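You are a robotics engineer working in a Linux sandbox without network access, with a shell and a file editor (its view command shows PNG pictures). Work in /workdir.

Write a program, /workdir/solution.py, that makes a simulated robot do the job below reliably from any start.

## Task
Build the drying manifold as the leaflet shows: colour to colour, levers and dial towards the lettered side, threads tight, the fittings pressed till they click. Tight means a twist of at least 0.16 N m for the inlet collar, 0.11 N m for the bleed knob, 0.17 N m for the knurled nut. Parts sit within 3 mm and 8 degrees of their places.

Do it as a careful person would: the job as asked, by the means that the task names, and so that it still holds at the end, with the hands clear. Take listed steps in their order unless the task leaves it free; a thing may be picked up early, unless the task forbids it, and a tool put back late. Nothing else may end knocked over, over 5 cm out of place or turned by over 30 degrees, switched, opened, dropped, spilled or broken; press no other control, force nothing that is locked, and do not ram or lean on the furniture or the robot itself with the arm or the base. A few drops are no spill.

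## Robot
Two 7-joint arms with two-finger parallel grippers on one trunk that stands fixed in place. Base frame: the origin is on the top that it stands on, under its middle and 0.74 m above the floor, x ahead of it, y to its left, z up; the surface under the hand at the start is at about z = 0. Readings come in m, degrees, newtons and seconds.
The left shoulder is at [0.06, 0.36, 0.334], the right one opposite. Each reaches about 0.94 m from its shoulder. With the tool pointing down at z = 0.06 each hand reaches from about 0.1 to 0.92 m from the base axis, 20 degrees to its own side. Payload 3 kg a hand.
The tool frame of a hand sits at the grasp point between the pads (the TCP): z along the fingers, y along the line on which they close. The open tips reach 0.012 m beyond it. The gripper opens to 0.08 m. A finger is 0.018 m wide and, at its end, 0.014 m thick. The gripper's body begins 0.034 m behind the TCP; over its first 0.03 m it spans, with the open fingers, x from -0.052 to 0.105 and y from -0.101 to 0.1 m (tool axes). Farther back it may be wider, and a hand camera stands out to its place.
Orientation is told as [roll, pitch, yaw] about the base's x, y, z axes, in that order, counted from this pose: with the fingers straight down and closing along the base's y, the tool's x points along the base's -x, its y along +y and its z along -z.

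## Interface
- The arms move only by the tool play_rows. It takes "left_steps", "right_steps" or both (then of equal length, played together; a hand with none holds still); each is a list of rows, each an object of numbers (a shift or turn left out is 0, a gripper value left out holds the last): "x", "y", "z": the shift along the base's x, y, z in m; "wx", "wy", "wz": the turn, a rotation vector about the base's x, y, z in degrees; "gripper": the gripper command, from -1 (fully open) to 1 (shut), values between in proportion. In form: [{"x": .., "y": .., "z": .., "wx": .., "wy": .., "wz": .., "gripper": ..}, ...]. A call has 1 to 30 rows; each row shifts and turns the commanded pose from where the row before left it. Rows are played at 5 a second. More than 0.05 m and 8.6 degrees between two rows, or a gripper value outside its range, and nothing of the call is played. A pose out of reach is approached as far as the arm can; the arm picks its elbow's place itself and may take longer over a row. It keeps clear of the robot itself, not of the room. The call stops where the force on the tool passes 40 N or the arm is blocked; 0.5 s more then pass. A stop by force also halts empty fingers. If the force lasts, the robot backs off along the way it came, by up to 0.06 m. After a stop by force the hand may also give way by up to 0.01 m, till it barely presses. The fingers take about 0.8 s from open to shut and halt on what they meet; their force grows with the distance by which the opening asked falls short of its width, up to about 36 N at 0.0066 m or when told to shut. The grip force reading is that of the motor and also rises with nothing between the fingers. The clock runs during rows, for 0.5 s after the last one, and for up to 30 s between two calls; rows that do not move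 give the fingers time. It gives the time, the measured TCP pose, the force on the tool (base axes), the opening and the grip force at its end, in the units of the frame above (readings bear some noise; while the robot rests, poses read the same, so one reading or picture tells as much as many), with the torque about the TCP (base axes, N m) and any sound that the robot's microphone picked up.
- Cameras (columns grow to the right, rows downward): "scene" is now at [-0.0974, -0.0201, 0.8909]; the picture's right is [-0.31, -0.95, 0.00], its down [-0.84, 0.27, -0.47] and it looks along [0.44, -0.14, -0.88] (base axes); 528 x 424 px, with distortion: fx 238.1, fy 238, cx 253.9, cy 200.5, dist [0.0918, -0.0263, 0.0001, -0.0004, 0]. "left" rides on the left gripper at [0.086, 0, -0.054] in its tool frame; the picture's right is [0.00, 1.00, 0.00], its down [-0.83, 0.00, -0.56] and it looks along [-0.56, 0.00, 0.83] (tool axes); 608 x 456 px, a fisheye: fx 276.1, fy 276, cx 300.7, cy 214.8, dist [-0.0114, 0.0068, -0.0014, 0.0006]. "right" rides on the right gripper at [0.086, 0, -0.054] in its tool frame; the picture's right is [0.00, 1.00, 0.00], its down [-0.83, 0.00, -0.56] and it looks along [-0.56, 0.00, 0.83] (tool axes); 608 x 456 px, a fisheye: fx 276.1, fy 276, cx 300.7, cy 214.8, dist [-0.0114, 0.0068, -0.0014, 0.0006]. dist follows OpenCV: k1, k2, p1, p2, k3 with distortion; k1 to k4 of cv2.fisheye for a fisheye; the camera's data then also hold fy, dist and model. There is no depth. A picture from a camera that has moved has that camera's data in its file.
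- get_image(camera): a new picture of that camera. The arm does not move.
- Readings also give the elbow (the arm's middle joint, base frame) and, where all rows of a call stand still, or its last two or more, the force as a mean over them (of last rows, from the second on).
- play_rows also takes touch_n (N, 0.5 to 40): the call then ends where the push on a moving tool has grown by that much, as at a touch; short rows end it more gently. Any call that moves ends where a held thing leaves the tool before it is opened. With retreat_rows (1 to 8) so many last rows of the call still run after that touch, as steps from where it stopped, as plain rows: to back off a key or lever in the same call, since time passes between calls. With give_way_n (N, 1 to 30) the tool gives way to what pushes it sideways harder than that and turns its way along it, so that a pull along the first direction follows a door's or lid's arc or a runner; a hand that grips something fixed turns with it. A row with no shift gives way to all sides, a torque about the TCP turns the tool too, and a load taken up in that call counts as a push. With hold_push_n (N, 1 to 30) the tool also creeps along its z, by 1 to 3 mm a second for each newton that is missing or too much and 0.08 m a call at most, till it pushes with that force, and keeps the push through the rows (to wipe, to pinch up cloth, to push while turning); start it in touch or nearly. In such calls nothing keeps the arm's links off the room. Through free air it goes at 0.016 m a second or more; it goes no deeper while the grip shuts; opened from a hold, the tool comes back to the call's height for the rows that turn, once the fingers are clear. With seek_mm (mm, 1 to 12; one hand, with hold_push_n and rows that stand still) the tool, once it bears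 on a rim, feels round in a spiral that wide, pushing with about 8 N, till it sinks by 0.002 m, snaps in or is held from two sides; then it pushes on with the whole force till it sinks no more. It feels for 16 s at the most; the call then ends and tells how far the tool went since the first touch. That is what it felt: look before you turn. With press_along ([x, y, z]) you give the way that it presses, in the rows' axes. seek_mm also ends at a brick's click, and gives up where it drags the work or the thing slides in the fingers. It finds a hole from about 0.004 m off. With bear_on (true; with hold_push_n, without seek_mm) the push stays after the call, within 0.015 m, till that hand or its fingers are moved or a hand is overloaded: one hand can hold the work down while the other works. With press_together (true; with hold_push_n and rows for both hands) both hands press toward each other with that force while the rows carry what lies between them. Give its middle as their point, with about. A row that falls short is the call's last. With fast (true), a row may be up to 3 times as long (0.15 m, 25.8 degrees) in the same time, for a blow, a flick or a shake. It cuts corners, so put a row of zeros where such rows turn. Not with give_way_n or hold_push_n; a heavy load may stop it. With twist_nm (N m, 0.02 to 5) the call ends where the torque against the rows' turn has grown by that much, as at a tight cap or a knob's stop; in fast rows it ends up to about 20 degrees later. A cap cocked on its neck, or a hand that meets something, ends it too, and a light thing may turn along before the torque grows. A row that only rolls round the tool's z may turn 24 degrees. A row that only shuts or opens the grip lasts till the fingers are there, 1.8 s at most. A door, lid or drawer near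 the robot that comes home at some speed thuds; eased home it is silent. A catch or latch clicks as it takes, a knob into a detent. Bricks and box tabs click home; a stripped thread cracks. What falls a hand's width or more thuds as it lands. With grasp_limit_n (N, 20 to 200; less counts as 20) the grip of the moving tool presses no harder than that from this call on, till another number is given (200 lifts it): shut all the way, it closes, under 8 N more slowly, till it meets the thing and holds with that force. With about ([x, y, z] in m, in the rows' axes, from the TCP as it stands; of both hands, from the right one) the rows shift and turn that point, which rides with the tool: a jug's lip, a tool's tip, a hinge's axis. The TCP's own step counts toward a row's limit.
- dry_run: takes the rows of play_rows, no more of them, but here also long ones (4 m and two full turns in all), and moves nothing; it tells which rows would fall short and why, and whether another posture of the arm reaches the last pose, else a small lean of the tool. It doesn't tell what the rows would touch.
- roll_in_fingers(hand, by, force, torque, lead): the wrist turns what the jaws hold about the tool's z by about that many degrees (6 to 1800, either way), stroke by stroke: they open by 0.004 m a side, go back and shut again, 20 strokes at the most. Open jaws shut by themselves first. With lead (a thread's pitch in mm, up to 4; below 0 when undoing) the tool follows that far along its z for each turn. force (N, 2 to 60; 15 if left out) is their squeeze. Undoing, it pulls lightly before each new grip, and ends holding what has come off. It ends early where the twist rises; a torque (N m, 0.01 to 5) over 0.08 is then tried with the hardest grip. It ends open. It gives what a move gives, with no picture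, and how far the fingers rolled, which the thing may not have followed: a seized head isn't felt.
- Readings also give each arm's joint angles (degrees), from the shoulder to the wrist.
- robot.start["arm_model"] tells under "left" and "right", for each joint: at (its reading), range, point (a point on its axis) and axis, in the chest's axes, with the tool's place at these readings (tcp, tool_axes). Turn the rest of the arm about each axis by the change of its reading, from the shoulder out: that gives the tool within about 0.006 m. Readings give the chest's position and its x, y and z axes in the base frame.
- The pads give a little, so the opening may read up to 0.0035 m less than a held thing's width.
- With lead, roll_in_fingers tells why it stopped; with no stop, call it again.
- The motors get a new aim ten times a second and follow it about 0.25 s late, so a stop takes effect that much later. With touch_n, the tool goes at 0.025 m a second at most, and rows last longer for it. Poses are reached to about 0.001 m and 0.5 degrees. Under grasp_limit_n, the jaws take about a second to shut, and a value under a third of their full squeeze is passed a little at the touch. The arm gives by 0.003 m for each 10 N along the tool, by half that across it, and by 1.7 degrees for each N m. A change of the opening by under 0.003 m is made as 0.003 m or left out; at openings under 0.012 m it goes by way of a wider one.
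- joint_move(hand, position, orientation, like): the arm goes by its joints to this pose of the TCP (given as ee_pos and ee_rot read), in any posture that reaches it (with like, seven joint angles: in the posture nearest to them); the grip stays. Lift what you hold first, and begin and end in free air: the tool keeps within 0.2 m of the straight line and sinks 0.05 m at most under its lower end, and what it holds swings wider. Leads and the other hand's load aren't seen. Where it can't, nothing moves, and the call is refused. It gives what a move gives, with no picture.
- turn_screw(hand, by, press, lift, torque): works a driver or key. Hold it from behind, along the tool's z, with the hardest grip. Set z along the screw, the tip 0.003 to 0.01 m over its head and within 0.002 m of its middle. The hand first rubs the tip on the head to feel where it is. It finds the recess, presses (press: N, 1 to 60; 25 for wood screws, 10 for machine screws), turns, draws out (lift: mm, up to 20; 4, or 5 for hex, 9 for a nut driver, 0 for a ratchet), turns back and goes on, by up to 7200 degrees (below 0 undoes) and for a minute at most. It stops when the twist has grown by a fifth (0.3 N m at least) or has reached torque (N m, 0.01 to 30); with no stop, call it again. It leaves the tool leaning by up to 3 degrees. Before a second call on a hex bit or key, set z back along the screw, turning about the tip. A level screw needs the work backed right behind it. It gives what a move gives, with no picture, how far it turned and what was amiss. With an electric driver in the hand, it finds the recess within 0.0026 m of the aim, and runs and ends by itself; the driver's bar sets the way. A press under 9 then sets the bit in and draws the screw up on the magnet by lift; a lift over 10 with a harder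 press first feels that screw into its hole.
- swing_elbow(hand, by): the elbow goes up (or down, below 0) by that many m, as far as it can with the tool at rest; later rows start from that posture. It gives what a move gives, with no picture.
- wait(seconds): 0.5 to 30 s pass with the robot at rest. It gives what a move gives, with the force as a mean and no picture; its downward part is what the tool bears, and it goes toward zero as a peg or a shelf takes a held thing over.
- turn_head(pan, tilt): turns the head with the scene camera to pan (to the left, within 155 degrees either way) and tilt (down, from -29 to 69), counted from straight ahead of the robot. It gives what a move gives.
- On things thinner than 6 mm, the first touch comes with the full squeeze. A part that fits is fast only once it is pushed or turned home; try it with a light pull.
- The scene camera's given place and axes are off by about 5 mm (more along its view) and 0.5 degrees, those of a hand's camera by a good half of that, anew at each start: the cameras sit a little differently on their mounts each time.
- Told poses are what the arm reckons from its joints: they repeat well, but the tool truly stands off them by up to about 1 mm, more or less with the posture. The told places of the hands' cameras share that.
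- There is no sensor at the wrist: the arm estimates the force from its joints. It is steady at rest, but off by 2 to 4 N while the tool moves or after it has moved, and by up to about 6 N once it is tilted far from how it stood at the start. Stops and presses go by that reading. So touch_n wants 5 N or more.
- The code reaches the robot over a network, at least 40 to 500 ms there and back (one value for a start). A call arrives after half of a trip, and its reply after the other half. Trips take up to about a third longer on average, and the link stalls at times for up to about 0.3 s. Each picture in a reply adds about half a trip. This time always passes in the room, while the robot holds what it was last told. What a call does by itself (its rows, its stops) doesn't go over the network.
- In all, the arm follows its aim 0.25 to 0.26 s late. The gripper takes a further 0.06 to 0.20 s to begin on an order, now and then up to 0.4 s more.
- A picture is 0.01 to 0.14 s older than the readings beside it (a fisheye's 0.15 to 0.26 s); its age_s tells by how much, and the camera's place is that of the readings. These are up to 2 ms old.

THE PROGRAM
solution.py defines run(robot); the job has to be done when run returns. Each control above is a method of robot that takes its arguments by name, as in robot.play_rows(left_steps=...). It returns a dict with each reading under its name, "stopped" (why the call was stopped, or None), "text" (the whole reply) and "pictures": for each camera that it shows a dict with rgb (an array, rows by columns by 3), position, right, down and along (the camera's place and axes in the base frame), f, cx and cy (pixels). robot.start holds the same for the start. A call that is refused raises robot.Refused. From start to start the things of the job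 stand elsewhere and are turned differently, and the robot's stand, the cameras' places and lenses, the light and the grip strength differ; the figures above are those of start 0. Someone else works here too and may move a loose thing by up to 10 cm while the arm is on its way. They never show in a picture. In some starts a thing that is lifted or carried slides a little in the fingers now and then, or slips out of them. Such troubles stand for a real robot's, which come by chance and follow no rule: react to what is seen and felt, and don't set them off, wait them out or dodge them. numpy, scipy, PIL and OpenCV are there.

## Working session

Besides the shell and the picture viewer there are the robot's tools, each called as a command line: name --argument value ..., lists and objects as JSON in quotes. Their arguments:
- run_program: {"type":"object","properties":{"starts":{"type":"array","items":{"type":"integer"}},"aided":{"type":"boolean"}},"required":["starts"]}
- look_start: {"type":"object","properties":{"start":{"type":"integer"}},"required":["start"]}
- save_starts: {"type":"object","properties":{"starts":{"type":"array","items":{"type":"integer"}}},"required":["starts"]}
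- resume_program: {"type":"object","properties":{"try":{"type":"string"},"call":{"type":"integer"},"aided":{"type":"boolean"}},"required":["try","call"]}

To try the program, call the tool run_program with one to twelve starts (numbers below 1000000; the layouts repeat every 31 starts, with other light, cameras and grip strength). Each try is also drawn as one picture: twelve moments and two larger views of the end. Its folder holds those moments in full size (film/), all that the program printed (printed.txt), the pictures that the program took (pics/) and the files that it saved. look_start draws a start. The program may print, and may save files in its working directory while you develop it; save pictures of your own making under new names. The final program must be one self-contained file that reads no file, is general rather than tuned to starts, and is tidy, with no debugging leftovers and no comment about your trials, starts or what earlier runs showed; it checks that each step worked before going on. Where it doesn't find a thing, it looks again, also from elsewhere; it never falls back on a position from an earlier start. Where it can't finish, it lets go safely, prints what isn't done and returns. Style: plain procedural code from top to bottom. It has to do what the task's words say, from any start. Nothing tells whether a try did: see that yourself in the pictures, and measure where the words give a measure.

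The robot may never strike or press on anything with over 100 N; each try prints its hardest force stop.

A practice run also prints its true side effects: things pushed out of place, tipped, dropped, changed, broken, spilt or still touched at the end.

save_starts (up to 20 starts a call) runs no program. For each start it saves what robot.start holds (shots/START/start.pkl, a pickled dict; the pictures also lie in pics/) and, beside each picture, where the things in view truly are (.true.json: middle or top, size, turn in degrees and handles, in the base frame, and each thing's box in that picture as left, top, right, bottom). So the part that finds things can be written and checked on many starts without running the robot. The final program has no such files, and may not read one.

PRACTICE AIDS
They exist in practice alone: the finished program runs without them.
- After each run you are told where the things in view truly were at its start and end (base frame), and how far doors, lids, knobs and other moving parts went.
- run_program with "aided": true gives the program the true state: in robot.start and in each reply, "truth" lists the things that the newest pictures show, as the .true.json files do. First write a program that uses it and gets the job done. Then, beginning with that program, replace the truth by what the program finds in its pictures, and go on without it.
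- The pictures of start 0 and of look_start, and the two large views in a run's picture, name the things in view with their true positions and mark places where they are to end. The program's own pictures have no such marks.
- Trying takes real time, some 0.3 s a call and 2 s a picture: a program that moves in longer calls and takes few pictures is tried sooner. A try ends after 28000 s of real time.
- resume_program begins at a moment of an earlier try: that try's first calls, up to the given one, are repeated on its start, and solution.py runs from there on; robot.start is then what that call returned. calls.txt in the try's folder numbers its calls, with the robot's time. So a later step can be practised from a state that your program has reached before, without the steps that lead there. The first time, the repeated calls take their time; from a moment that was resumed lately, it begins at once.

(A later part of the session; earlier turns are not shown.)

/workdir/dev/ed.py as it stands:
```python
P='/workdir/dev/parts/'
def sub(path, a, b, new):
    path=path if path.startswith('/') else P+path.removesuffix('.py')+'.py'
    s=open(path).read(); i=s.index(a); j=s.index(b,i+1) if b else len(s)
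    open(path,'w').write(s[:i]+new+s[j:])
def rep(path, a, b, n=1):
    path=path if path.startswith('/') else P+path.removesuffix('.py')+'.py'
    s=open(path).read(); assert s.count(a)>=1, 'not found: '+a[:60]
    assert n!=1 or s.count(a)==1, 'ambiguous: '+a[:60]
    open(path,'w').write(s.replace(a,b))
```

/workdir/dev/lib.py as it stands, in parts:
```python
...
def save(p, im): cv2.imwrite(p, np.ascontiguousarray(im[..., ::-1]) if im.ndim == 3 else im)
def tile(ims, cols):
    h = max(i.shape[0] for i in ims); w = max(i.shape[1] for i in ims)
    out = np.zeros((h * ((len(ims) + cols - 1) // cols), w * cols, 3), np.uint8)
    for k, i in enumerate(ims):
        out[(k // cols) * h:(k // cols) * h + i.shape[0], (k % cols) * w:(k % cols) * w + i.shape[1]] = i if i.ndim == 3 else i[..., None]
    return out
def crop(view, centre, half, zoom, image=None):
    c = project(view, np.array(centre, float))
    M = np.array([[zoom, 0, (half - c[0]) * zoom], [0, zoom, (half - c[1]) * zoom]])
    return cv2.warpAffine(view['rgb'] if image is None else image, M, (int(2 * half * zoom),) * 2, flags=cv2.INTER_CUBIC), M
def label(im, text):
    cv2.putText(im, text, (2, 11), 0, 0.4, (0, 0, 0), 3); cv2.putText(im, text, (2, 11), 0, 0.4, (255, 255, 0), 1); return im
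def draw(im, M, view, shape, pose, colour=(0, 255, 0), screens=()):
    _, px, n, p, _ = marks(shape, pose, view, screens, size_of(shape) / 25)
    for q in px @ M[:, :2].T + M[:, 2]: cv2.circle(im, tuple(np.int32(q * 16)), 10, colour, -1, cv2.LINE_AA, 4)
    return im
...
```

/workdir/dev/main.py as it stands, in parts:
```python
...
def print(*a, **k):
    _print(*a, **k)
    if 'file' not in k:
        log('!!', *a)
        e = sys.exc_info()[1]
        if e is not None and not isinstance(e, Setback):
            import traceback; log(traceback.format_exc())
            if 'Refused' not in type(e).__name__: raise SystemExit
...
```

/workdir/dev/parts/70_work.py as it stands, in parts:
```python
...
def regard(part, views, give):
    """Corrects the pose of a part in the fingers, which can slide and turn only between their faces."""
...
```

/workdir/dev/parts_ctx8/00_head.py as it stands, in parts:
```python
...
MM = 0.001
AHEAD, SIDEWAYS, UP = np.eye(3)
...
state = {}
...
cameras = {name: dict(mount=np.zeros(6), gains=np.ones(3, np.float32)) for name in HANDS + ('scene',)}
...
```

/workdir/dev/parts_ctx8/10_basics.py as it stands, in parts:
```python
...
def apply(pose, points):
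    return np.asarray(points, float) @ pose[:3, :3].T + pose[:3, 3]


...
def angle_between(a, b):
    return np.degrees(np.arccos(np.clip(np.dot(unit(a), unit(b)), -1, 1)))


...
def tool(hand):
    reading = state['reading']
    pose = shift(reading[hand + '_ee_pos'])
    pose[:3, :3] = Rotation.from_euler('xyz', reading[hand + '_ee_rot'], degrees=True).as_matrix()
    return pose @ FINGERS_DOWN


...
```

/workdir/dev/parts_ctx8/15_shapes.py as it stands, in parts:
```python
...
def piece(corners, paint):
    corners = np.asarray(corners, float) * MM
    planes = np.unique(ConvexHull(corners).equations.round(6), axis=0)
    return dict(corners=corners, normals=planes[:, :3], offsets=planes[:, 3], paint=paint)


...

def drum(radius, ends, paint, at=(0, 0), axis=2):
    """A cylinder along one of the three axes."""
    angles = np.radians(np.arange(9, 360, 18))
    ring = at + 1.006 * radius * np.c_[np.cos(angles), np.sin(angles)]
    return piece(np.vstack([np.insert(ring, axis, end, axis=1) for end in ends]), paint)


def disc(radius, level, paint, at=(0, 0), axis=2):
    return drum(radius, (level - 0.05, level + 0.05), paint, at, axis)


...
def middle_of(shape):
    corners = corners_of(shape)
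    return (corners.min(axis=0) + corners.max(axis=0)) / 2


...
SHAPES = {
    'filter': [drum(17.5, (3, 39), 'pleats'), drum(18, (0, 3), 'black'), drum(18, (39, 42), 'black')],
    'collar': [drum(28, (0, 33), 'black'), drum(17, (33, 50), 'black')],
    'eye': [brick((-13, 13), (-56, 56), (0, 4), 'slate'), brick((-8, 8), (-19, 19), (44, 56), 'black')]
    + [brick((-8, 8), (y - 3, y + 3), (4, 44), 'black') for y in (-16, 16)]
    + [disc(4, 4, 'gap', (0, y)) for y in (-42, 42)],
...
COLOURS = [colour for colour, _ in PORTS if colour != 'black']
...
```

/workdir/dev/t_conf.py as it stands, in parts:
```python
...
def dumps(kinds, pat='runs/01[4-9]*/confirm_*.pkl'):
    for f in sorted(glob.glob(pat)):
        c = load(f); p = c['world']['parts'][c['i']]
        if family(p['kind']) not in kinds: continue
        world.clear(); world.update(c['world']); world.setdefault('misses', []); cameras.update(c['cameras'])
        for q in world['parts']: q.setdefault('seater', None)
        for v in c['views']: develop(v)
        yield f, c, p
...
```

```bash
cd /workdir && cat dev/parts/30_fit.py && cat dev/main.py dev/hooks.py dev/exp1.py && ls dev && ls tries 2>/dev/null | tail; ls
```

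```text
# ---------------------------------------------------------------- fitting shapes to pictures

def outline(shape, eye, spacing):
    """Points along the edges of a shape that show from eye, with their outward directions and their paints."""
    facing = frame(eye, middle_of(shape) - eye, (0.31, 0.53, 0.79))[:3, :3]
    points, along, owners = [], [], []
    for index, each in enumerate(shape):
        corners = each['corners']
        seen = (corners - eye) @ facing
        flat = seen[:, :2] * (seen[0, 2] / seen[:, 2:])
        loop = cv2.convexHull(np.float32(flat / MM), returnPoints=False)[:, 0]
        onward = np.roll(loop, -1)
        sides = length(flat[onward] - flat[loop])
        run = np.cumsum(sides)
        count = max(12, int(run[-1] / spacing))
        at = (np.arange(count) + 0.5) * run[-1] / count
        side = np.searchsorted(run, at)
        along.append((corners[onward] - corners[loop])[side])
        points.append(corners[onward[side]] - along[-1] * ((run[side] - at) / sides[side])[:, None])
        owners += [index] * count
    points = np.vstack(points)
    outward = unit(cross(np.vstack(along), points - eye))
    both = np.vstack([points - 0.4 * MM * outward, points + 0.9 * MM * outward])
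    inside, outside = cast(shape, eye, both - eye)[0].reshape(2, -1)
    paints = np.array([each['paint'] for each in shape] + [''])
    keep = (inside == owners) & (paints[inside] != paints[outside])
    return points[keep], outward[keep], paints[inside[keep]]


def solve(residual, give, drift):
    """The step that makes residual small, with outliers set aside; give and drift hold it near its origin."""
    first = residual(np.zeros(len(give)))
    slopes = np.stack([(residual(step * 1e-3) - first) / 1e-3 for step in np.diag(give)], axis=1)
    step = np.zeros(len(give))
    for scale in (4, 2, 1, 0.7, 0.7, 0.7):
        weighted = slopes.T / (1 + ((first + slopes @ step) / scale) ** 2)
        step = -np.linalg.solve(weighted @ slopes + 4 * np.eye(len(give)), weighted @ first + 4 * drift / give)
    return step * give


def nudge(step):
    """The pose change for three shifts (m) and three turns (degrees)."""
    return shift(step[:3]) @ turn(step[3:6], length(step[3:6]))


def marks(shape, pose, view, screens, spacing):
    """A shape's edge points in a view: in its own frame, as pixels, their normals, their paints, and the share hidden."""
    points, outward, paints = outline(shape, apply(inverse(pose), view['pose'][:3, 3]), spacing)
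    paints[(paints == 'steel') & (abs(pose[2, 2]) < 0.5)] = 'face'
    keep = in_sight(view, apply(pose, points + MM * outward), screens)
    pixels, beside = project(view, apply(pose, np.stack([points[keep], (points + 0.1 * MM * outward)[keep]])))
    return points[keep], pixels, unit(beside - pixels), paints[keep], (~keep).sum()


def edge_strength(view, paint, pixels, normals, margin):
    """How much these pixels look like the border of something of this paint, from 0 up."""
    inner, outer = pixels - margin * normals, pixels + margin * normals
    step = sample(view['tones'], outer) - sample(view['tones'], inner)
    kind = PAINTS[paint][5]
    strength = np.maximum(step.sum(axis=-1) / 1.73, 0) if kind == 'darker' else length(step)
    strength = strength * sample(painted(view, paint), inner - normals) / 255
    if kind == 'colour':
        strength = strength * (1 - sample(painted(view, paint), outer + normals) / 300)
    return strength


def edges(shape, pose, view, screens, reach):
    """The shape's edge points with the pixels where the view shows them, their normals and their weights."""
    points, pixels, normals, paints, _ = marks(shape, pose, view, screens, size_of(shape) / 30)
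    offsets = np.arange(-reach, reach + 0.1, 0.5)
    weights = np.zeros(len(points))
    for paint in set(paints):
        own = paints == paint
        across = normals[own][:, None]
        strength = edge_strength(view, paint, pixels[own][:, None] + offsets[:, None] * across, across, 1)
        best = (strength * (1 - 0.5 * (offsets / reach) ** 2)).argmax(axis=1)
        near = strength * (abs(offsets - offsets[best][:, None]) < 1.6)
        peak = np.maximum(near - 0.6 * near.max(axis=1, keepdims=True), 0)
        pixels[own] += across[:, 0] * (peak @ offsets / (peak.sum(axis=1) + 1e-9))[:, None]
        weights[own] = np.clip(near.max(axis=1) / 0.25 - 0.15, 0, 1) * min(1, PAINTS[paint][4])
    return points, pixels, normals, weights


def misfit(view, pose, found):
    points, pixels, normals, weights = found
    return ((project(view, apply(pose, points)) - pixels) * normals).sum(axis=1) * weights


def refine(shape, pose, views, screens, give, reaches=(6, 4, 3, 2), axes=np.eye(4)):
    """The pose moved so that the shape's edges meet those in the views.

    give tells how far it may go along and round each of the axes, in m and degrees."""
    about = shift(apply(pose, middle_of(shape)) - axes[:3, 3]) @ axes
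    moved, drift = lambda step: about @ nudge(step) @ inverse(about) @ pose, np.zeros(6)
    for reach in reaches:
        found = [edges(shape, moved(drift), view, screens, reach) for view in views]
        drift = drift + solve(lambda step: np.concatenate(
            [misfit(view, moved(drift + step), each) for view, each in zip(views, found)]), np.array(give), drift)
    return moved(drift)


def likeness(shape, pose, views, screens, shifts=np.zeros((1, 3)), slack=0.0):
    """How well the views show the shape at this pose, from 0 to 1, for each of the shifts."""
    middle = apply(pose, middle_of(shape))
    agreed, asked = np.zeros(len(shifts)), 12.0
    for view in views:
        _, pixels, normals, paints, hidden = marks(shape, pose, view, screens, size_of(shape) / 14)
        agreed, asked = agreed + 0.15 * hidden, asked + 0.5 * hidden
        slide = project(view, middle + shifts) - project(view, middle)
        margin = 1.5 + slack * view['f'] / length(middle - view['pose'][:3, 3])
        for paint in set(paints):
            own = paints == paint
            spots = pixels[own] + slide[:, None]
            along = normals[own] @ [[0, 1], [-1, 0]] * margin
            clutter = length(sample(view['tones'], spots + along) - sample(view['tones'], spots - along))
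            strength = edge_strength(view, paint, spots, normals[own], margin) - 0.6 * clutter
            agreed += PAINTS[paint][4] * np.clip(strength / 0.3, 0, 1).sum(axis=1)
            asked += PAINTS[paint][4] * own.sum()
    return agreed / asked


def search(shape, poses, views, screens, span, step):
    """For each pose the best of its shifts on a level grid, with its likeness; the best first."""
    line = np.arange(-span, span + step / 2, step)
    shifts = np.array([(x, y, 0) for x in line for y in line])
    results = []
    for pose in poses:
        scores = likeness(shape, pose, views, screens, shifts, step / 2)
        results.append((scores.max(), shift(shifts[scores.argmax()]) @ pose))
    return sorted(results, key=lambda result: -result[0])


# ======== development wrapper
import pickle, time, os, sys
exec(open('/workdir/dev/config.py').read())
np.set_printoptions(suppress=True, linewidth=200, precision=1)
LOG = open('log.txt', 'w', buffering=1); T0 = time.time(); D = dict(n=0, pics=0, truth=[], part=None)
NAMES = {'filter': 'pleated filter', 'collar': 'inlet collar', 'eye': 'hanging eye', 'nut': 'knurled nut', 'knob': 'bleed knob', 'gauge': 'pressure gauge', 'stopper': 'blanking stopper'}
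def log(*a): print(*a, file=LOG)
_print = print
def print(*a, **k):
    _print(*a, **k)
    if 'file' not in k:
        log('!!', *a)
        e = sys.exc_info()[1]
        if e is not None and not isinstance(e, Setback):
            import traceback; log(traceback.format_exc())
            if 'Refused' not in type(e).__name__: raise SystemExit
class Proxy:
    def __init__(s, r): s.r = r; s.start = r.start; s.Refused = r.Refused
    def __getattr__(s, name):
        def call(**k):
            if time.time() - T0 > CAP or os.path.exists('/workdir/dev/STOP'): log('CAP'); raise SystemExit
            r = getattr(s.r, name)(**k); D['n'] += 1
            if name == 'get_image': D['truth'] = r.get('truth', []); D['pics'] += 1
            special = {a: b for a, b in k.items() if a not in ('left_steps', 'right_steps', 'touch_n', 'camera')}
            if name == 'dry_run':
                if 'every row is in reach' not in r: log('   dry_run:', r['text'][:150].replace('\n', ' '))
            elif r.get('stopped') or special or r.get('heard'):
                h = k.get('hand') or ('left' if 'left_steps' in k else 'right')
                extra = {a: b for a, b in r.items() if not a.startswith(('left_', 'right_', 'chest', 'head')) and a not in ('t', 'text', 'pictures', 'truth', 'stops so far') and 'joints allow' not in a and not a.startswith('row ') and b is not None}
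                log(f"   #{D['n']} {name} {h[0]} {special or ''} {extra} p{np.array(r[h + '_ee_pos']) * 1000} f{r[h + '_ft_force']} m{r[h + '_moment'][2]} w{r[h + '_width'] * 1000:.1f}")
            return r
        return call
def versus(part):
    n = NAMES.get(part['kind'], part['kind'].replace('tail', 'hose tail'))
    pose = tool(part['hand']) @ part['hold'] if part['hand'] else part['pose']
    ts = [t for t in D['truth'] if t['name'] == n]
    if pose is None: return f'nopose true {[t["centre"] for t in ts]}'
    c = apply(pose, middle_of(SHAPES[part['kind']])); out = f"at {c * 1000} tilt {angle_between(pose[:3, 2], UP):.0f}"
    if not ts: return out
    t = min(ts, key=lambda t: length(c - t['centre']))
    out += f" err {(c - t['centre']) * 1000} true tilt {t['tilt']}"
    if family(part['kind']) in FLATS and t['tilt'] < 20: out += f" yaw {heading(pose[:3, 0]):.0f} true {(t['yaw'] + 90) % 360 - 180}"
    return out
def wrap(name, before=None, after=None):
    f = globals()[name]
    def g(*a, **k):
        if before: before(*a)
        r = f(*a, **k)
        if after: after(r, *a)
        return r
    globals()[name] = g
def checkpoint(tag, part):
    i = [p is part for p in world['parts']].index(True)
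    log(f"== {tag} {i} {part['kind']} call {D['n']} t {state['reading']['t']:.0f} real {time.time() - T0:.0f}")
    pickle.dump(dict(world=world, cameras=cameras, arms=arms, n=D['n'], i=i, tag=tag), open(f"ck_{D['n']}.pkl", 'wb'))
def dump(tag, part, views, **more):
    keep = ('rgb', 'told', 'pose', 'hand', 'camera', 'model', 'dist', 'f', 'fy', 'cx', 'cy')
    pickle.dump(dict(views=[{k: v[k] for k in keep} for v in views], world=world, cameras=cameras, i=[p is part for p in world['parts']].index(True),
                     reading={k: v for k, v in state['reading'].items() if k not in ('pictures', 'truth')}, truth=D['truth'], **more), open(f"{tag}_{D['pics']:03d}.pkl", 'wb'))
wrap('photograph', None, lambda r, c: D.update(view=r))
wrap('mount', lambda p: checkpoint('mount', p))
wrap('survey', None, lambda r: log('survey', [f"{p['kind']} {p.get('score', 0):.2f}" for p in world['parts'] if p.get('score', 0) < 0.55], f"t {state['reading']['t']:.0f} real {time.time() - T0:.0f}"))
wrap('free', lambda p: checkpoint('free', p))
wrap('confirm', lambda p, v: dump('confirm', p, v), lambda r, p, v: log(f" confirm {p['kind']} pic{D['pics']} n{len(v)} {p.get('score', 0):.2f}", versus(p)))
wrap('take', lambda h, p, g: log(f" take {p['kind']} {h} {g['end']} w{g['width'] * 1000:.0f} o{g['opening'] * 1000:.0f} cost {g.get('cost', 0):.1f} lean {angle_between((p['pose'] @ g['pose'])[:3, 2], -UP):.0f}"),
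     lambda r, h, p, g: log(f"  taken pic{D['pics']} w{width(h) * 1000:.1f}"))
wrap('push', lambda p, h, s, st, sink=0: log(f" push {p['kind']} {h} {s[:3, 3] * 1000} step {st * 1000} sink {sink} lean {angle_between(s[:3, 2], -UP):.0f}"))
wrap('regard', lambda p, v, g: (dump('regard', p, v), log('  regard before', versus(p))), lambda r, p, v, g: log(f"  regard after pic{D['pics']} {r:.2f}", versus(p)))
wrap('hand_over', None, lambda r, p: log(f"  handed w{width(p['hand']) * 1000:.1f}"))
wrap('enter', None, lambda r, p: log(f"  entered rise {rise(p) * 1000:.1f}"))
wrap('screw', None, lambda r, p: log(f"  screwed {r} rolled {p['rolled']:.0f}"))
wrap('release', lambda p: log(f"  release rise {rise(p) * 1000:.1f}"))
wrap('inspect', None, lambda r, p, v: (dump('inspect', p, v), log(f"  inspect pic{D['pics']} {r:.2f} rise {(p['pose'] - seat_of(p))[2, 3] * 1000:.1f}", versus(p))))
wrap('put_down', lambda p: log(f"  put down {p['kind']} w{width(p['hand']) * 1000:.1f}"))
wrap('regain', lambda p: log(f" regain {p['kind']} askew {askew(p):.1f} clicked {state['clicked']}"))
wrap('sight_block', None, lambda r, v, s: log('  block', world['block'][:2, 3] * 1000, f"{heading(world['block'][:3, 0]):.1f}", [(t['centre'], t['yaw']) for t in D['truth'] if t['name'] == 'manifold block']))
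exec(open('/workdir/dev/hooks.py').read())
_run = run
def run(robot):
    robot = Proxy(robot)
    try:
        if RESUME:
            state['clicked'] = False; ck = pickle.load(open(RESUME, 'rb')); world.update(ck['world']); cameras.update(ck['cameras']); arms.update(ck['arms'])
            state.update(robot=robot, reading=robot.wait(seconds=0.5)); D['n'] = ck['n'] + 1
            resumed(ck)
        else:
            _run(robot)
    finally:
        log(f"cpu {time.process_time():.0f}")
        log(f"== end call {D['n']} t {state['reading']['t']:.0f} real {time.time() - T0:.0f}")
def resumed(ck):
    for part in world['parts'][ck['i']:]:
        persist(part['kind'], mount, part)
exec(open('/workdir/dev/main.py').read().split("_run = run")[0])
def which(start):
    for k in range(31):
        s = pickle.load(open(f'/workdir/shots/{k}/start.pkl', 'rb'))
        if np.allclose(s['left_ee_pos'], start['left_ee_pos'], atol=3e-4) and np.allclose(s['right_ee_pos'], start['right_ee_pos'], atol=3e-4): return k
def from_cache(k):
    c = pickle.load(open(f'/workdir/dev/cache/{k}.pkl', 'rb')); cameras.update(c['cameras'])
    w = pickle.load(open(f'/workdir/dev/cache/w{k}.pkl', 'rb')); world.update(w); world['parts'] = kit(); world['misses'] = []
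    for p, o in zip(world['parts'], w['parts']): p['pose'] = o['pose']; p['score'] = o.get('score', 0.6)
def run(robot):
    robot = Proxy(robot); k = which(robot.start); log('layout', k)
    state.update(robot=robot, reading=robot.start, clicked=False); read_arms(robot.start); world['parts'] = kit()
    try:
        for hand in HANDS:
            move(hand, [raised(tool(hand), max(0, 0.33 - tool(hand)[2, 3]))]); park(hand)
        from_cache(k)
        exec(open('/workdir/dev/exp_body.py').read(), globals(), dict(k=k, P=world['parts'], robot=robot))
    finally:
        log(f"cpu {time.process_time():.0f}")
        log(f"== end call {D['n']} t {state['reading']['t']:.0f} real {time.time() - T0:.0f}")
__pycache__
base.py
build.sh
cache
cal0.py
cal1_left.npy
collect.py
config.py
ed.py
exp1.py
exp2.py
exp_body.py
exp_pinch.py
hooks.py
lg.py
lib.py
main.py
mont.py
mp.py
parts
parts_ctx6
parts_ctx7
parts_ctx8
t_bench.py
t_cache.py
t_cal.py
t_ck.py
t_conf.py
t_find.py
t_hard.py
t_ins.py
t_kit.py
t_plan.py
t_reach.py
t_reach2.py
t_reg.py
t_stuck.py
t_tmp.py
t_view.py
dev
pics
runs
shots
solution.py
start0
tab.py
tab2.py
```

```bash
cd /workdir && cat dev/t_reg.py dev/t_conf.py dev/t_view.py dev/lib.py; ls runs | tail -30; cat dev/exp_body.py
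```

```text
exec(open('/workdir/dev/t_conf.py').read())
t0=time.time();n=0
for f,c,p in dumps(sys.argv[1].split(','),sys.argv[2]):
    n_=NAMES.get(p['kind'],p['kind'].replace('tail','hose tail')); ts=[t for t in c['truth'] if t['name']==n_]
    if not ts or 'start4/' in f: continue
    spot=centre(p); t=min(ts,key=lambda t:length(spot-t['centre']))
    if length(spot-t['centre'])>0.025: continue
    SURE=0; confirm(p,c['views']); n+=1
    if p['pose'] is None: print(f[5:],p['kind'],'none'); continue
    e=(centre(p)-t['centre'])*1000; tilt=angle_between(p['pose'][:3,2],UP)
    if length(e[:2])>2.5 or abs(tilt-t['tilt'])>10 or p['score']<0.48: print(f[5:],p['kind'],f"{p['score']:.2f}",e,round(tilt),t['tilt'])
print(n,time.time()-t0)
exec(open('/workdir/dev/lib.py').read())
def dumps(kinds, pat='runs/01[4-9]*/confirm_*.pkl'):
    for f in sorted(glob.glob(pat)):
        c = load(f); p = c['world']['parts'][c['i']]
        if family(p['kind']) not in kinds: continue
        world.clear(); world.update(c['world']); world.setdefault('misses', []); cameras.update(c['cameras'])
        for q in world['parts']: q.setdefault('seater', None)
        for v in c['views']: develop(v)
        yield f, c, p
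read_arms(load('/workdir/shots/0/start.pkl'))
exec(open('/workdir/dev/lib.py').read())
# usage: t_view.py run/confirm_NNN ... : both views with all modelled things drawn
ims=[]
for a in sys.argv[1:]:
    d=load(f'/workdir/runs/{a}.pkl'); world.update(d['world']); cameras.update(d['cameras']); p=world['parts'][d['i']]
    c=centre(p) if p['pose'] is not None else p['last']
    for v in d['views'][:2]:
        im,M=crop(v,c,105,2.2)
        draw(im,M,v,BOARD,world['board'],(0,255,255),placed(BLOCK_BODY,world['block'])); draw(im,M,v,BLOCK_BODY,world['block'],(0,255,255))
        for o in world['parts']:
            if o['pose'] is not None and length(centre(o)-c)<0.12: draw(im,M,v,SHAPES[o['kind']],o['pose'],(255,0,255) if o is p else (0,255,0))
        ims.append(label(im,a))
save('/tmp/a.png',tile(ims,2 if len(ims)<5 else 4))
import glob, pickle, sys, os, re, time
for _f in sorted(glob.glob('/workdir/dev/parts/*.py')):
    exec(compile(open(_f).read(), _f, 'exec'))
def surveys():
    out = {}
    for f in sorted(glob.glob('/workdir/runs/*/survey.pkl')):
        if '/010_' in f: continue
        out[int(re.search(r'start(\d+)', f).group(1))] = f
    return dict(sorted(out.items()))
def load(p): return pickle.load(open(p, 'rb'))
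def save(p, im): cv2.imwrite(p, np.ascontiguousarray(im[..., ::-1]) if im.ndim == 3 else im)
def tile(ims, cols):
    h = max(i.shape[0] for i in ims); w = max(i.shape[1] for i in ims)
    out = np.zeros((h * ((len(ims) + cols - 1) // cols), w * cols, 3), np.uint8)
    for k, i in enumerate(ims):
        out[(k // cols) * h:(k // cols) * h + i.shape[0], (k % cols) * w:(k % cols) * w + i.shape[1]] = i if i.ndim == 3 else i[..., None]
    return out
def crop(view, centre, half, zoom, image=None):
    c = project(view, np.array(centre, float))
    M = np.array([[zoom, 0, (half - c[0]) * zoom], [0, zoom, (half - c[1]) * zoom]])
    return cv2.warpAffine(view['rgb'] if image is None else image, M, (int(2 * half * zoom),) * 2, flags=cv2.INTER_CUBIC), M
def label(im, text):
    cv2.putText(im, text, (2, 11), 0, 0.4, (0, 0, 0), 3); cv2.putText(im, text, (2, 11), 0, 0.4, (255, 255, 0), 1); return im
def draw(im, M, view, shape, pose, colour=(0, 255, 0), screens=()):
    _, px, n, p, _ = marks(shape, pose, view, screens, size_of(shape) / 25)
    for q in px @ M[:, :2].T + M[:, 2]: cv2.circle(im, tuple(np.int32(q * 16)), 10, colour, -1, cv2.LINE_AA, 4)
    return im
def fresh(d):
    for c in cameras.values(): c['mount'] = np.zeros(6); c['gains'] = np.ones(3, np.float32)
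    world.update(cloths=[], parts=[], misses=[])
    for v in d['views']:
        if 'hand' not in v: v['hand'] = placed(hand_shape(v['opening'])[:3], v['tool']) if v['camera'] in HANDS else []
        develop(v)
    state['reading'] = d['start']; read_arms(d['start'])
np.set_printoptions(suppress=True, linewidth=200, precision=2)
def cached(k):
    d = load(surveys()[k]); fresh(d); c = load(f'/workdir/dev/cache/{k}.pkl')
    cameras.update(c['cameras']); world.update(block=c['block'], board=c['board'])
    for v in d['views']: develop(v)
    return d
KINDS = ['filter', 'collar', 'eye', 'nut', 'nut', 'knob', 'gauge', 'stopper', 'stopper'] + [c + ' valve' for c in COLOURS] + [c + ' tail' for c in COLOURS]
NAMES = {'filter': 'pleated filter', 'collar': 'inlet collar', 'eye': 'hanging eye', 'nut': 'knurled nut', 'knob': 'bleed knob', 'gauge': 'pressure gauge', 'stopper': 'blanking stopper'}
def true_of(part, truth):
    n = NAMES.get(part['kind'], part['kind'].replace('tail', 'hose tail'))
    ts = [t for t in truth if t['name'] == n]
    if not ts: return None
    return ts[0] if part['pose'] is None else min(ts, key=lambda t: np.linalg.norm(centre(part) - t['centre']))
024_start82
024_start84
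025_start11
025_start12
025_start14
025_start2
025_start3
025_start7
025_start8
025_start9
026_start106
026_start109
026_start110
026_start111
026_start112
026_start113
026_start114
026_start116
026_start117
026_start119
026_start123
026_start99
027_start13
027_start17
027_start19
027_start20
027_start3
027_start7
028_start6
028_start9
def go(k, P, robot):
    import re
    def dry(h, path):
        rows = [row_of(*gap(a, b)) for a, b in zip([tool(h)] + path, path)]
        r = robot.r.dry_run(**{h + '_steps': rows[:30]})
        return 'OK' if 'every row is in reach' in r else re.sub(r'\(1 is at the shoulder\)|hand would fall short|the arm would meet|of the arm', '', r['text'].split('\n')[0])[:170]
    if k == 6:
        nut = [p for p in P if p['kind'] == 'nut' and centre(p)[0] < 0.16][0]; c = centre(nut); solid = near(surroundings(nut), c, 0.3) + TABLE
        for h in HANDS:
            for lean in (30, 45, 60, 70):
                for az in range(-120, 121, 30):
                    for flip in (0, 180):
                        g = shift(c * (1, 1, 0) + UP * 0.015) @ turn(UP, az) @ turn(SIDEWAYS, lean) @ FINGERS_DOWN @ turn(UP, flip)
                        room = clearance(placed(hand_shape(0.035), g), solid)
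                        if room < -0.003: continue
                        path = crossing(h, tool(h), raised(backed(g, 0.15), 0.05), False) + [backed(g, 0.05), g]
                        log(h, lean, az, flip, f'room {room * 1000:.0f} model', route(h, backed(g, 0.05), [g]) is not None, dry(h, path))
    else:
        h = 'right'
        for z in (0.14, 0.08):
            move(h, [tool_down([0.42, -0.394, 0.2], 0)]); move(h, [tool_down([0.42, -0.394, 0.14], 0)])
            for x in (0.38, 0.37, 0.36, 0.35, 0.34, 0.32, 0.3, 0.28):
                g = tool_down([x, -0.394, z if x < 0.37 else 0.14], 0); d = dry(h, [g]); m = follow(h, [g], joints(h))
                ok = move(h, [g]); log(z, x, ok, 'model', m, d, joints(h), tool(h)[:3, 3] * 1000)
            move(h, [raised(tool(h), 0.06)])
            park(h)
go(k, P, robot)
```

```bash
cd /workdir && export OMP_NUM_THREADS=1 OPENBLAS_NUM_THREADS=1 && cat > dev/t_tmp.py <<'EOF'
exec(open('/workdir/dev/t_conf.py').read())
ims=[]
for f,c,p in dumps(['tail'],'runs/026*/regard_*.pkl'):
    if len(c['views'])<2: continue
    state['reading']=c['reading']
    t=[t for t in c['truth'] if t['name']==p['kind'].replace('tail','hose tail')]
    pose=tool(p['hand'])@p['hold']
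    print(f[5:],p['kind'],p['hand'],apply(pose,middle_of(SHAPES[p['kind']]))*1000, pose[:3,2], t and (t[0]['centre'],t[0]['tilt'],t[0].get('size')))
    if len(ims)<6:
        for v in c['views']:
            im,M=crop(v,apply(pose,middle_of(SHAPES[p['kind']])),75,3.6)
            ims.append(label(im,f[5:]))
save('/tmp/a.png',tile(ims,3))
EOF
python dev/t_tmp.py
```

```text
026_start109/regard_142.pkl blue tail left [379.84 -11.95 224.67] [ 0.   -0.71  0.71] ([0.38, -0.012, 0.227], 45, [0.017, 0.017, 0.046])
026_start109/regard_147.pkl blue tail left [380.46 -11.43 224.5 ] [-0.   -0.7   0.71] ([0.38, -0.011, 0.224], 45, [0.017, 0.017, 0.046])
026_start109/regard_157.pkl yellow tail left [381.94 -12.77 224.82] [-0.   -0.7   0.71] []
026_start109/regard_164.pkl green tail right [380.62  11.87 224.23] [-0.    0.71  0.7 ] []
026_start110/regard_163.pkl red tail right [379.97  11.6  224.03] [-0.01  0.71  0.71] ([0.38, 0.012, 0.225], 45, [0.017, 0.017, 0.046])
026_start110/regard_168.pkl red tail left [379.28 -12.05 224.45] [-0.01 -0.71  0.7 ] ([0.379, -0.011, 0.223], 45, [0.017, 0.017, 0.046])
026_start110/regard_178.pkl blue tail right [379.91  11.76 225.22] [0.   0.71 0.71] ([0.38, 0.01, 0.224], 45, [0.017, 0.017, 0.046])
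026_start110/regard_185.pkl yellow tail left [380.77 -11.83 224.21] [ 0.   -0.7   0.71] []
026_start111/regard_132.pkl red tail right [379.41  11.85 224.63] [-0.    0.71  0.71] ([0.38, 0.01, 0.225], 45, [0.017, 0.017, 0.046])
026_start111/regard_147.pkl yellow tail right [379.55  11.32 223.11] [-0.    0.71  0.71] []
026_start111/regard_160.pkl green tail left [380.51 -10.79 224.09] [ 0.01 -0.71  0.7 ] []
026_start112/regard_133.pkl red tail left [380.42 -11.23 225.54] [ 0.01 -0.7   0.71] ([0.381, -0.01, 0.226], 44, [0.017, 0.017, 0.046])
026_start112/regard_148.pkl yellow tail left [380.41 -11.88 224.39] [ 0.   -0.71  0.71] []
026_start112/regard_155.pkl green tail left [380.07 -11.46 224.42] [ 0.   -0.7   0.71] []
026_start113/regard_151.pkl red tail left [379.2  -12.66 224.53] [-0.   -0.71  0.71] ([0.38, -0.012, 0.224], 45, [0.017, 0.017, 0.046])
026_start113/regard_161.pkl blue tail left [380.1  -11.34 225.01] [ 0.   -0.71  0.7 ] ([0.381, -0.01, 0.225], 46, [0.017, 0.017, 0.046])
026_start113/regard_171.pkl yellow tail right [380.11  10.59 224.34] [0.   0.71 0.71] []
026_start113/regard_181.pkl green tail left [380.1  -10.22 223.61] [ 0.   -0.71  0.71] []
026_start114/regard_135.pkl red tail left [379.98 -12.65 223.01] [ 0.   -0.71  0.7 ] ([0.38, -0.011, 0.222], 45, [0.017, 0.017, 0.046])
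026_start114/regard_142.pkl red tail right [379.31  12.   224.04] [-0.01  0.71  0.7 ] ([0.379, 0.012, 0.224], 45, [0.017, 0.017, 0.046])
026_start114/regard_152.pkl blue tail left [380.06 -12.06 225.44] [ 0.   -0.71  0.71] ([0.38, -0.011, 0.225], 45, [0.017, 0.017, 0.046])
026_start117/regard_122.pkl red tail right [380.32  11.47 224.91] [-0.    0.71  0.7 ] ([0.382, 0.012, 0.227], 46, [0.017, 0.017, 0.046])
026_start117/regard_137.pkl yellow tail right [379.66  10.35 223.91] [0.   0.71 0.71] []
026_start117/regard_147.pkl green tail left [379.43 -11.74 224.18] [ 0.01 -0.71  0.7 ] []
026_start119/regard_132.pkl red tail left [380.51 -12.41 224.91] [-0.   -0.71  0.71] ([0.38, -0.011, 0.224], 45, [0.017, 0.017, 0.046])
026_start119/regard_142.pkl blue tail left [379.74 -11.78 225.07] [-0.   -0.71  0.7 ] ([0.38, -0.011, 0.225], 45, [0.017, 0.017, 0.046])
026_start119/regard_156.pkl yellow tail left [379.81 -11.96 224.36] [ 0.01 -0.71  0.71] []
026_start123/regard_175.pkl red tail left [380.54 -11.32 224.27] [ 0.   -0.71  0.71] ([0.381, -0.012, 0.226], 45, [0.017, 0.017, 0.046])
026_start123/regard_185.pkl blue tail left [379.2  -11.46 225.15] [-0.   -0.71  0.71] ([0.379, -0.011, 0.225], 45, [0.017, 0.017, 0.046])
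026_start123/regard_192.pkl yellow tail right [380.39  10.2  223.41] [-0.01  0.71  0.7 ] []
```

View /tmp/a.png

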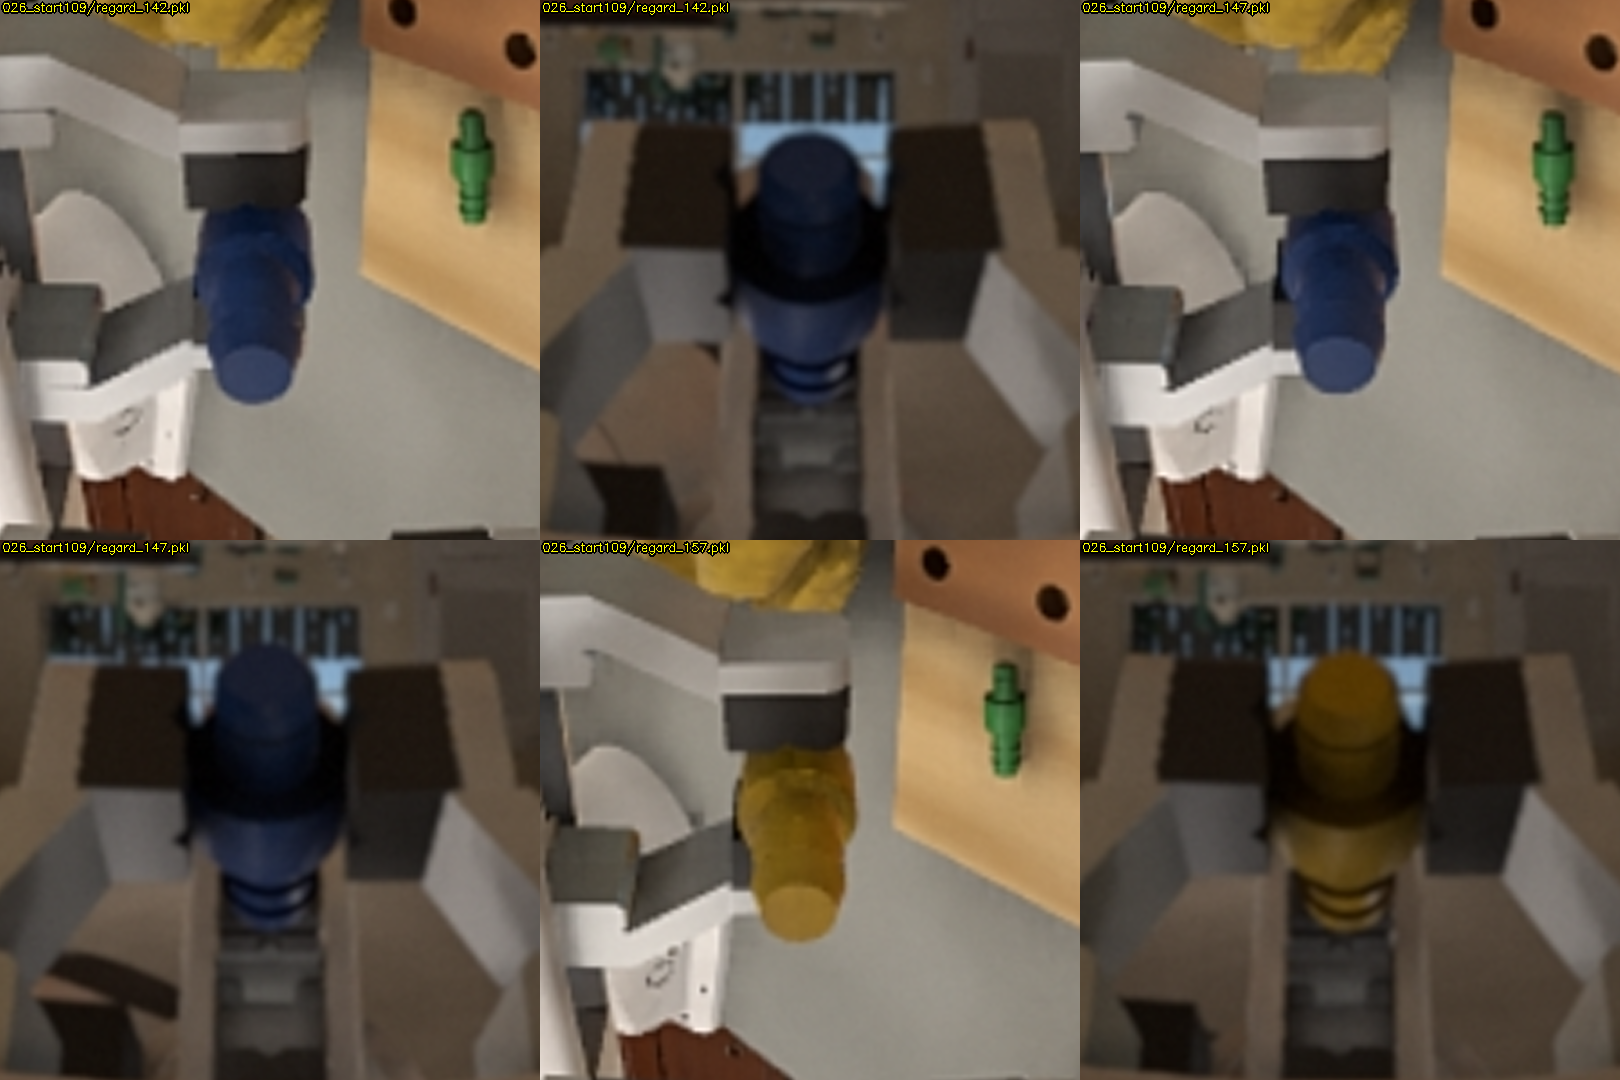

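```bash
cd /workdir && export OMP_NUM_THREADS=1 OPENBLAS_NUM_THREADS=1 && cp -r dev/parts dev/parts_ctx9 && python - <<'EOF'
exec(open('/workdir/dev/ed.py').read())
sub('15_shapes','def drum(','def disc(','''def drum(radius, ends, paint, at=(0, 0), axis=2):
    """A cylinder along one of the three axes; with a radius for each level, it tapers."""
    angles = np.radians(np.arange(9, 360, 18))
    ring = 1.006 * np.c_[np.cos(angles), np.sin(angles)]
    return piece(np.vstack([np.insert(at + ring * size, axis, end, axis=1) for size, end in np.broadcast(radius, ends)]), paint)


''')
EOF
cat > dev/t_tmp.py <<'EOF'
exec(open('/workdir/dev/t_conf.py').read())
import copy
cases=[]
for f,c,p in dumps(['tail'],'runs/026*/regard_*.pkl'):
    t=[t for t in c['truth'] if t['name']==p['kind'].replace('tail','hose tail')]
    if len(c['views'])==2 and t: cases.append((f,c,p,t[0],copy.deepcopy(cameras)))
def trial(name,fn,give=(3*MM,MM,3*MM,1,6,10),show=False):
    E=[]
    for col in COLOURS: SHAPES[col+' tail']=fn(col)
    for f,c,p,t,cam in cases:
        state['reading']=c['reading']; q=dict(p); cameras.update(cam)
        s=regard(q,c['views'],give); pose=tool(q['hand'])@q['hold']
        e=(apply(pose,middle_of(SHAPES[p['kind']]))-t['centre'])*1000
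        g=tool(q['hand'])
        E.append([e@pose[:3,2], e@g[:3,2], e@g[:3,1], angle_between(pose[:3,2],UP)-t['tilt'], s])
    E=np.array(E); print(name,'mean',E.mean(0),'sd',E.std(0),'max',abs(E).max(0))
trial('old',tail)
for r0,rs,rt,rb in [(4,4.8,4.7,6),(3.8,4.8,5,6),(4,5,5,6),(3.6,4.6,4.5,5.8),(4.2,4.8,4.5,6)]:
    trial((r0,rs,rt,rb),lambda col:[drum(8.5,(13,26),col),drum((r0,rs,rs),(0,2.5,13),col),drum((rb,rb,rt),(26,40,46),col)])
EOF
python dev/t_tmp.py
```

```text
old mean [-1.78 -1.24  0.18  4.5   0.41] sd [1.25 0.8  0.64 1.75 0.03] max [4.01 2.55 2.16 6.56 0.45]
(4, 4.8, 4.7, 6) mean [-1.08 -0.74 -0.08  1.53  0.51] sd [1.05 0.69 0.67 1.17 0.04] max [2.83 1.96 2.21 3.23 0.58]
(3.8, 4.8, 5, 6) mean [-1.48 -0.78 -0.07  1.67  0.51] sd [0.94 0.67 0.66 1.2  0.03] max [2.94 1.92 2.28 3.11 0.58]
(4, 5, 5, 6) mean [-1.39 -0.82 -0.1   1.85  0.52] sd [1.1  0.68 0.68 1.29 0.03] max [3.46 2.04 2.19 3.39 0.58]
(3.6, 4.6, 4.5, 5.8) mean [-1.03 -0.58 -0.15  0.75  0.51] sd [1.07 0.71 0.65 1.13 0.04] max [2.82 1.79 2.12 2.28 0.57]
(4.2, 4.8, 4.5, 6) mean [-0.79 -0.75 -0.07  1.55  0.52] sd [1.05 0.7  0.66 1.15 0.03] max [2.62 1.97 2.19 3.21 0.59]
```

```bash
cd /workdir && export OMP_NUM_THREADS=1 OPENBLAS_NUM_THREADS=1 && python - <<'EOF'
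s=open('dev/t_tmp.py').read().split("trial('old'")[0]
s+='''
for r0,rs,ch,rt,rb,top in [(4,4.6,2.5,4.2,6,40),(3.8,4.6,1.5,4.3,5.9,41),(4,4.5,2,4.3,6,41),(3.9,4.5,1,4.5,6,42),(4,4.4,2,4,6,40)]:
    trial((r0,rs,ch,rt,rb,top),lambda col:[drum(8.5,(13,26),col),drum((r0,rs,rs),(0,ch,13),col),drum((rb,rb,rt),(26,top,46),col)])
f,c,p,t,cam=cases[3]; ims=[]
for f,c,p,t,cam in (cases[3],cases[8],cases[12]):
    state['reading']=c['reading']; cameras.update(cam); regard(p,c['views'],(3*MM,MM,3*MM,1,6,10)); pose=tool(p['hand'])@p['hold']
    for v in c['views']:
        im,M=crop(v,apply(pose,middle_of(SHAPES[p['kind']])),55,4.2); im=np.uint8(255*(im/255)**0.6)
        ims.append(draw(im,M,v,SHAPES[p['kind']],pose))
save('/tmp/a.png',tile(ims[::2]+ims[1::2],3))
'''
exec(s)
EOF
```

```text
(4, 4.6, 2.5, 4.2, 6, 40) mean [-0.65 -0.62 -0.16  0.99  0.51] sd [1.1  0.72 0.63 1.09 0.04] max [2.68 1.92 2.   2.47 0.59]
(3.8, 4.6, 1.5, 4.3, 5.9, 41) mean [-0.82 -0.59 -0.13  0.94  0.51] sd [1.11 0.72 0.65 1.09 0.03] max [2.79 1.86 2.12 2.28 0.56]
(4, 4.5, 2, 4.3, 6, 41) mean [-0.79 -0.64 -0.11  1.21  0.52] sd [1.12 0.72 0.63 1.03 0.03] max [2.82 1.93 2.06 2.48 0.59]
(3.9, 4.5, 1, 4.5, 6, 42) mean [-1.06 -0.7  -0.09  1.51  0.51] sd [1.03 0.71 0.63 1.08 0.03] max [2.86 1.96 2.06 2.76 0.58]
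(4, 4.4, 2, 4, 6, 40) mean [-0.52 -0.59 -0.17  0.83  0.52] sd [1.16 0.74 0.64 1.03 0.03] max [2.72 1.97 2.01 2.12 0.59]
```

View /tmp/a.png

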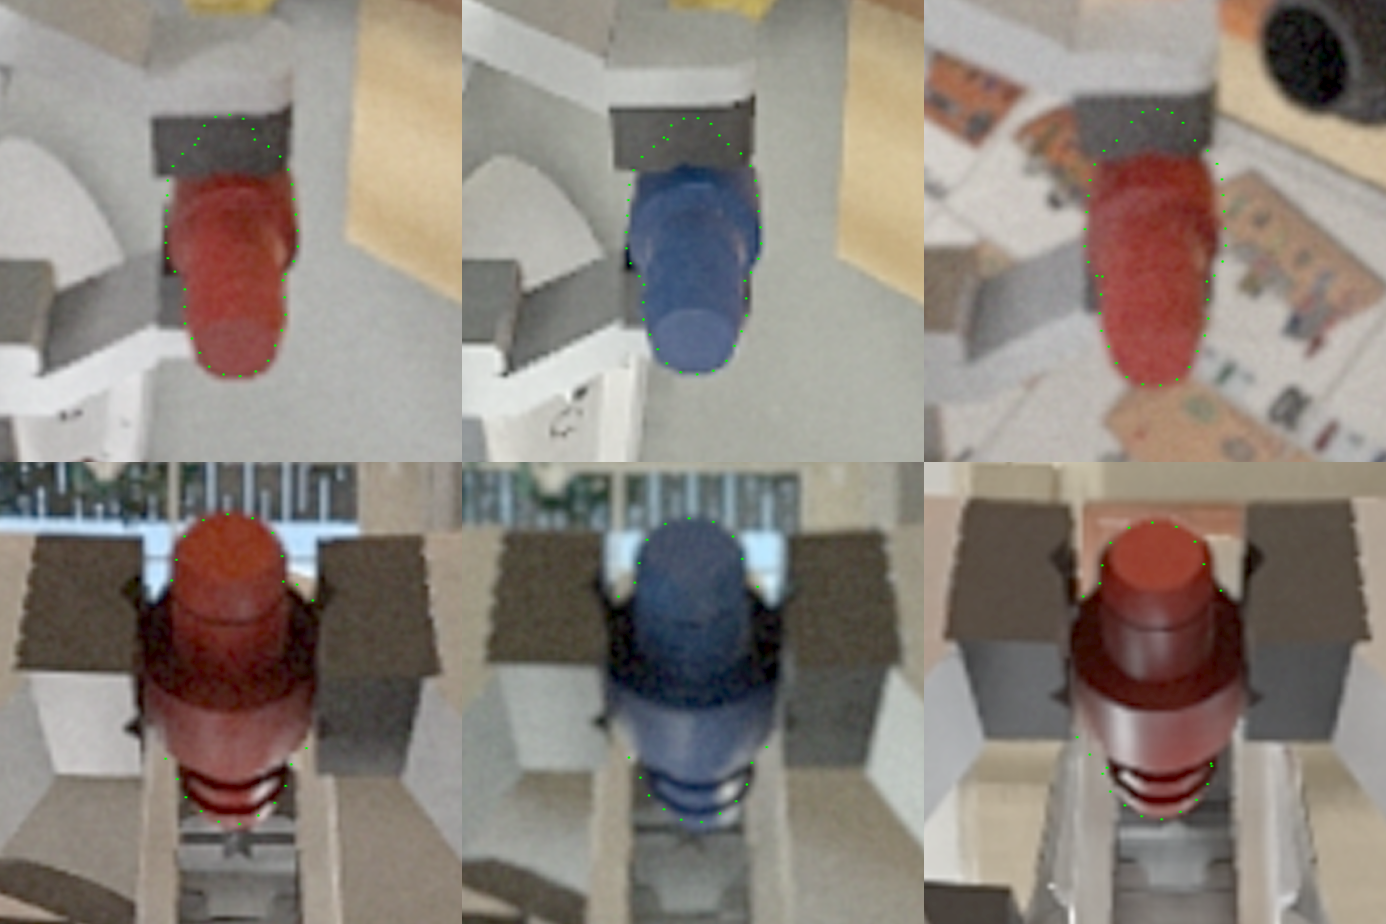

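```bash
cd /workdir && python dev/lg.py 026_start116 | tail -32 | cut -c1-260; tail -30 runs/026_start116/calls.txt | cut -c1-200 | head -12
```

```text
 release rise -43.8
   (285 dry)
!! nut: the arm cannot rise
   (285 dry)
!! nut: the arm cannot rise
   (285 dry)
!! nut: the arm cannot rise
   (285 dry)
!! nut: the arm cannot rise
   (285 dry)
!! nut: the arm cannot rise
   (285 dry)
!! nut: the arm cannot rise
   (285 dry)
!! nut: the arm cannot rise
   (285 dry)
!! letting go: the arm cannot rise
   (285 dry)
!! letting go: the arm cannot rise
   (285 dry)
!! letting go: the arm cannot rise
   (285 dry)
!! letting go: the arm cannot rise
   (285 dry)
!! letting go: the arm cannot rise
   (285 dry)
!! letting go: the arm cannot rise
   (285 dry)
!! letting go: the arm cannot rise
!! Not done: nut, knob, gauge, stopper, stopper, red valve, blue valve, yellow valve, green valve, red tail, blue tail, yellow tail, green tail
cpu 115
== end call 4573 t 1254 real 1676
4544 1250.5 s dry_run
4545 1250.5 s dry_run
4546 1250.6 s dry_run
4547 1250.7 s dry_run
4548 1250.8 s dry_run
4549 1250.9 s dry_run
4550 1251.0 s dry_run
4551 1251.1 s dry_run
4552 1251.2 s dry_run
4553 1252.0 s play_rows
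4554 1252.1 s dry_run
4555 1252.2 s dry_run
```

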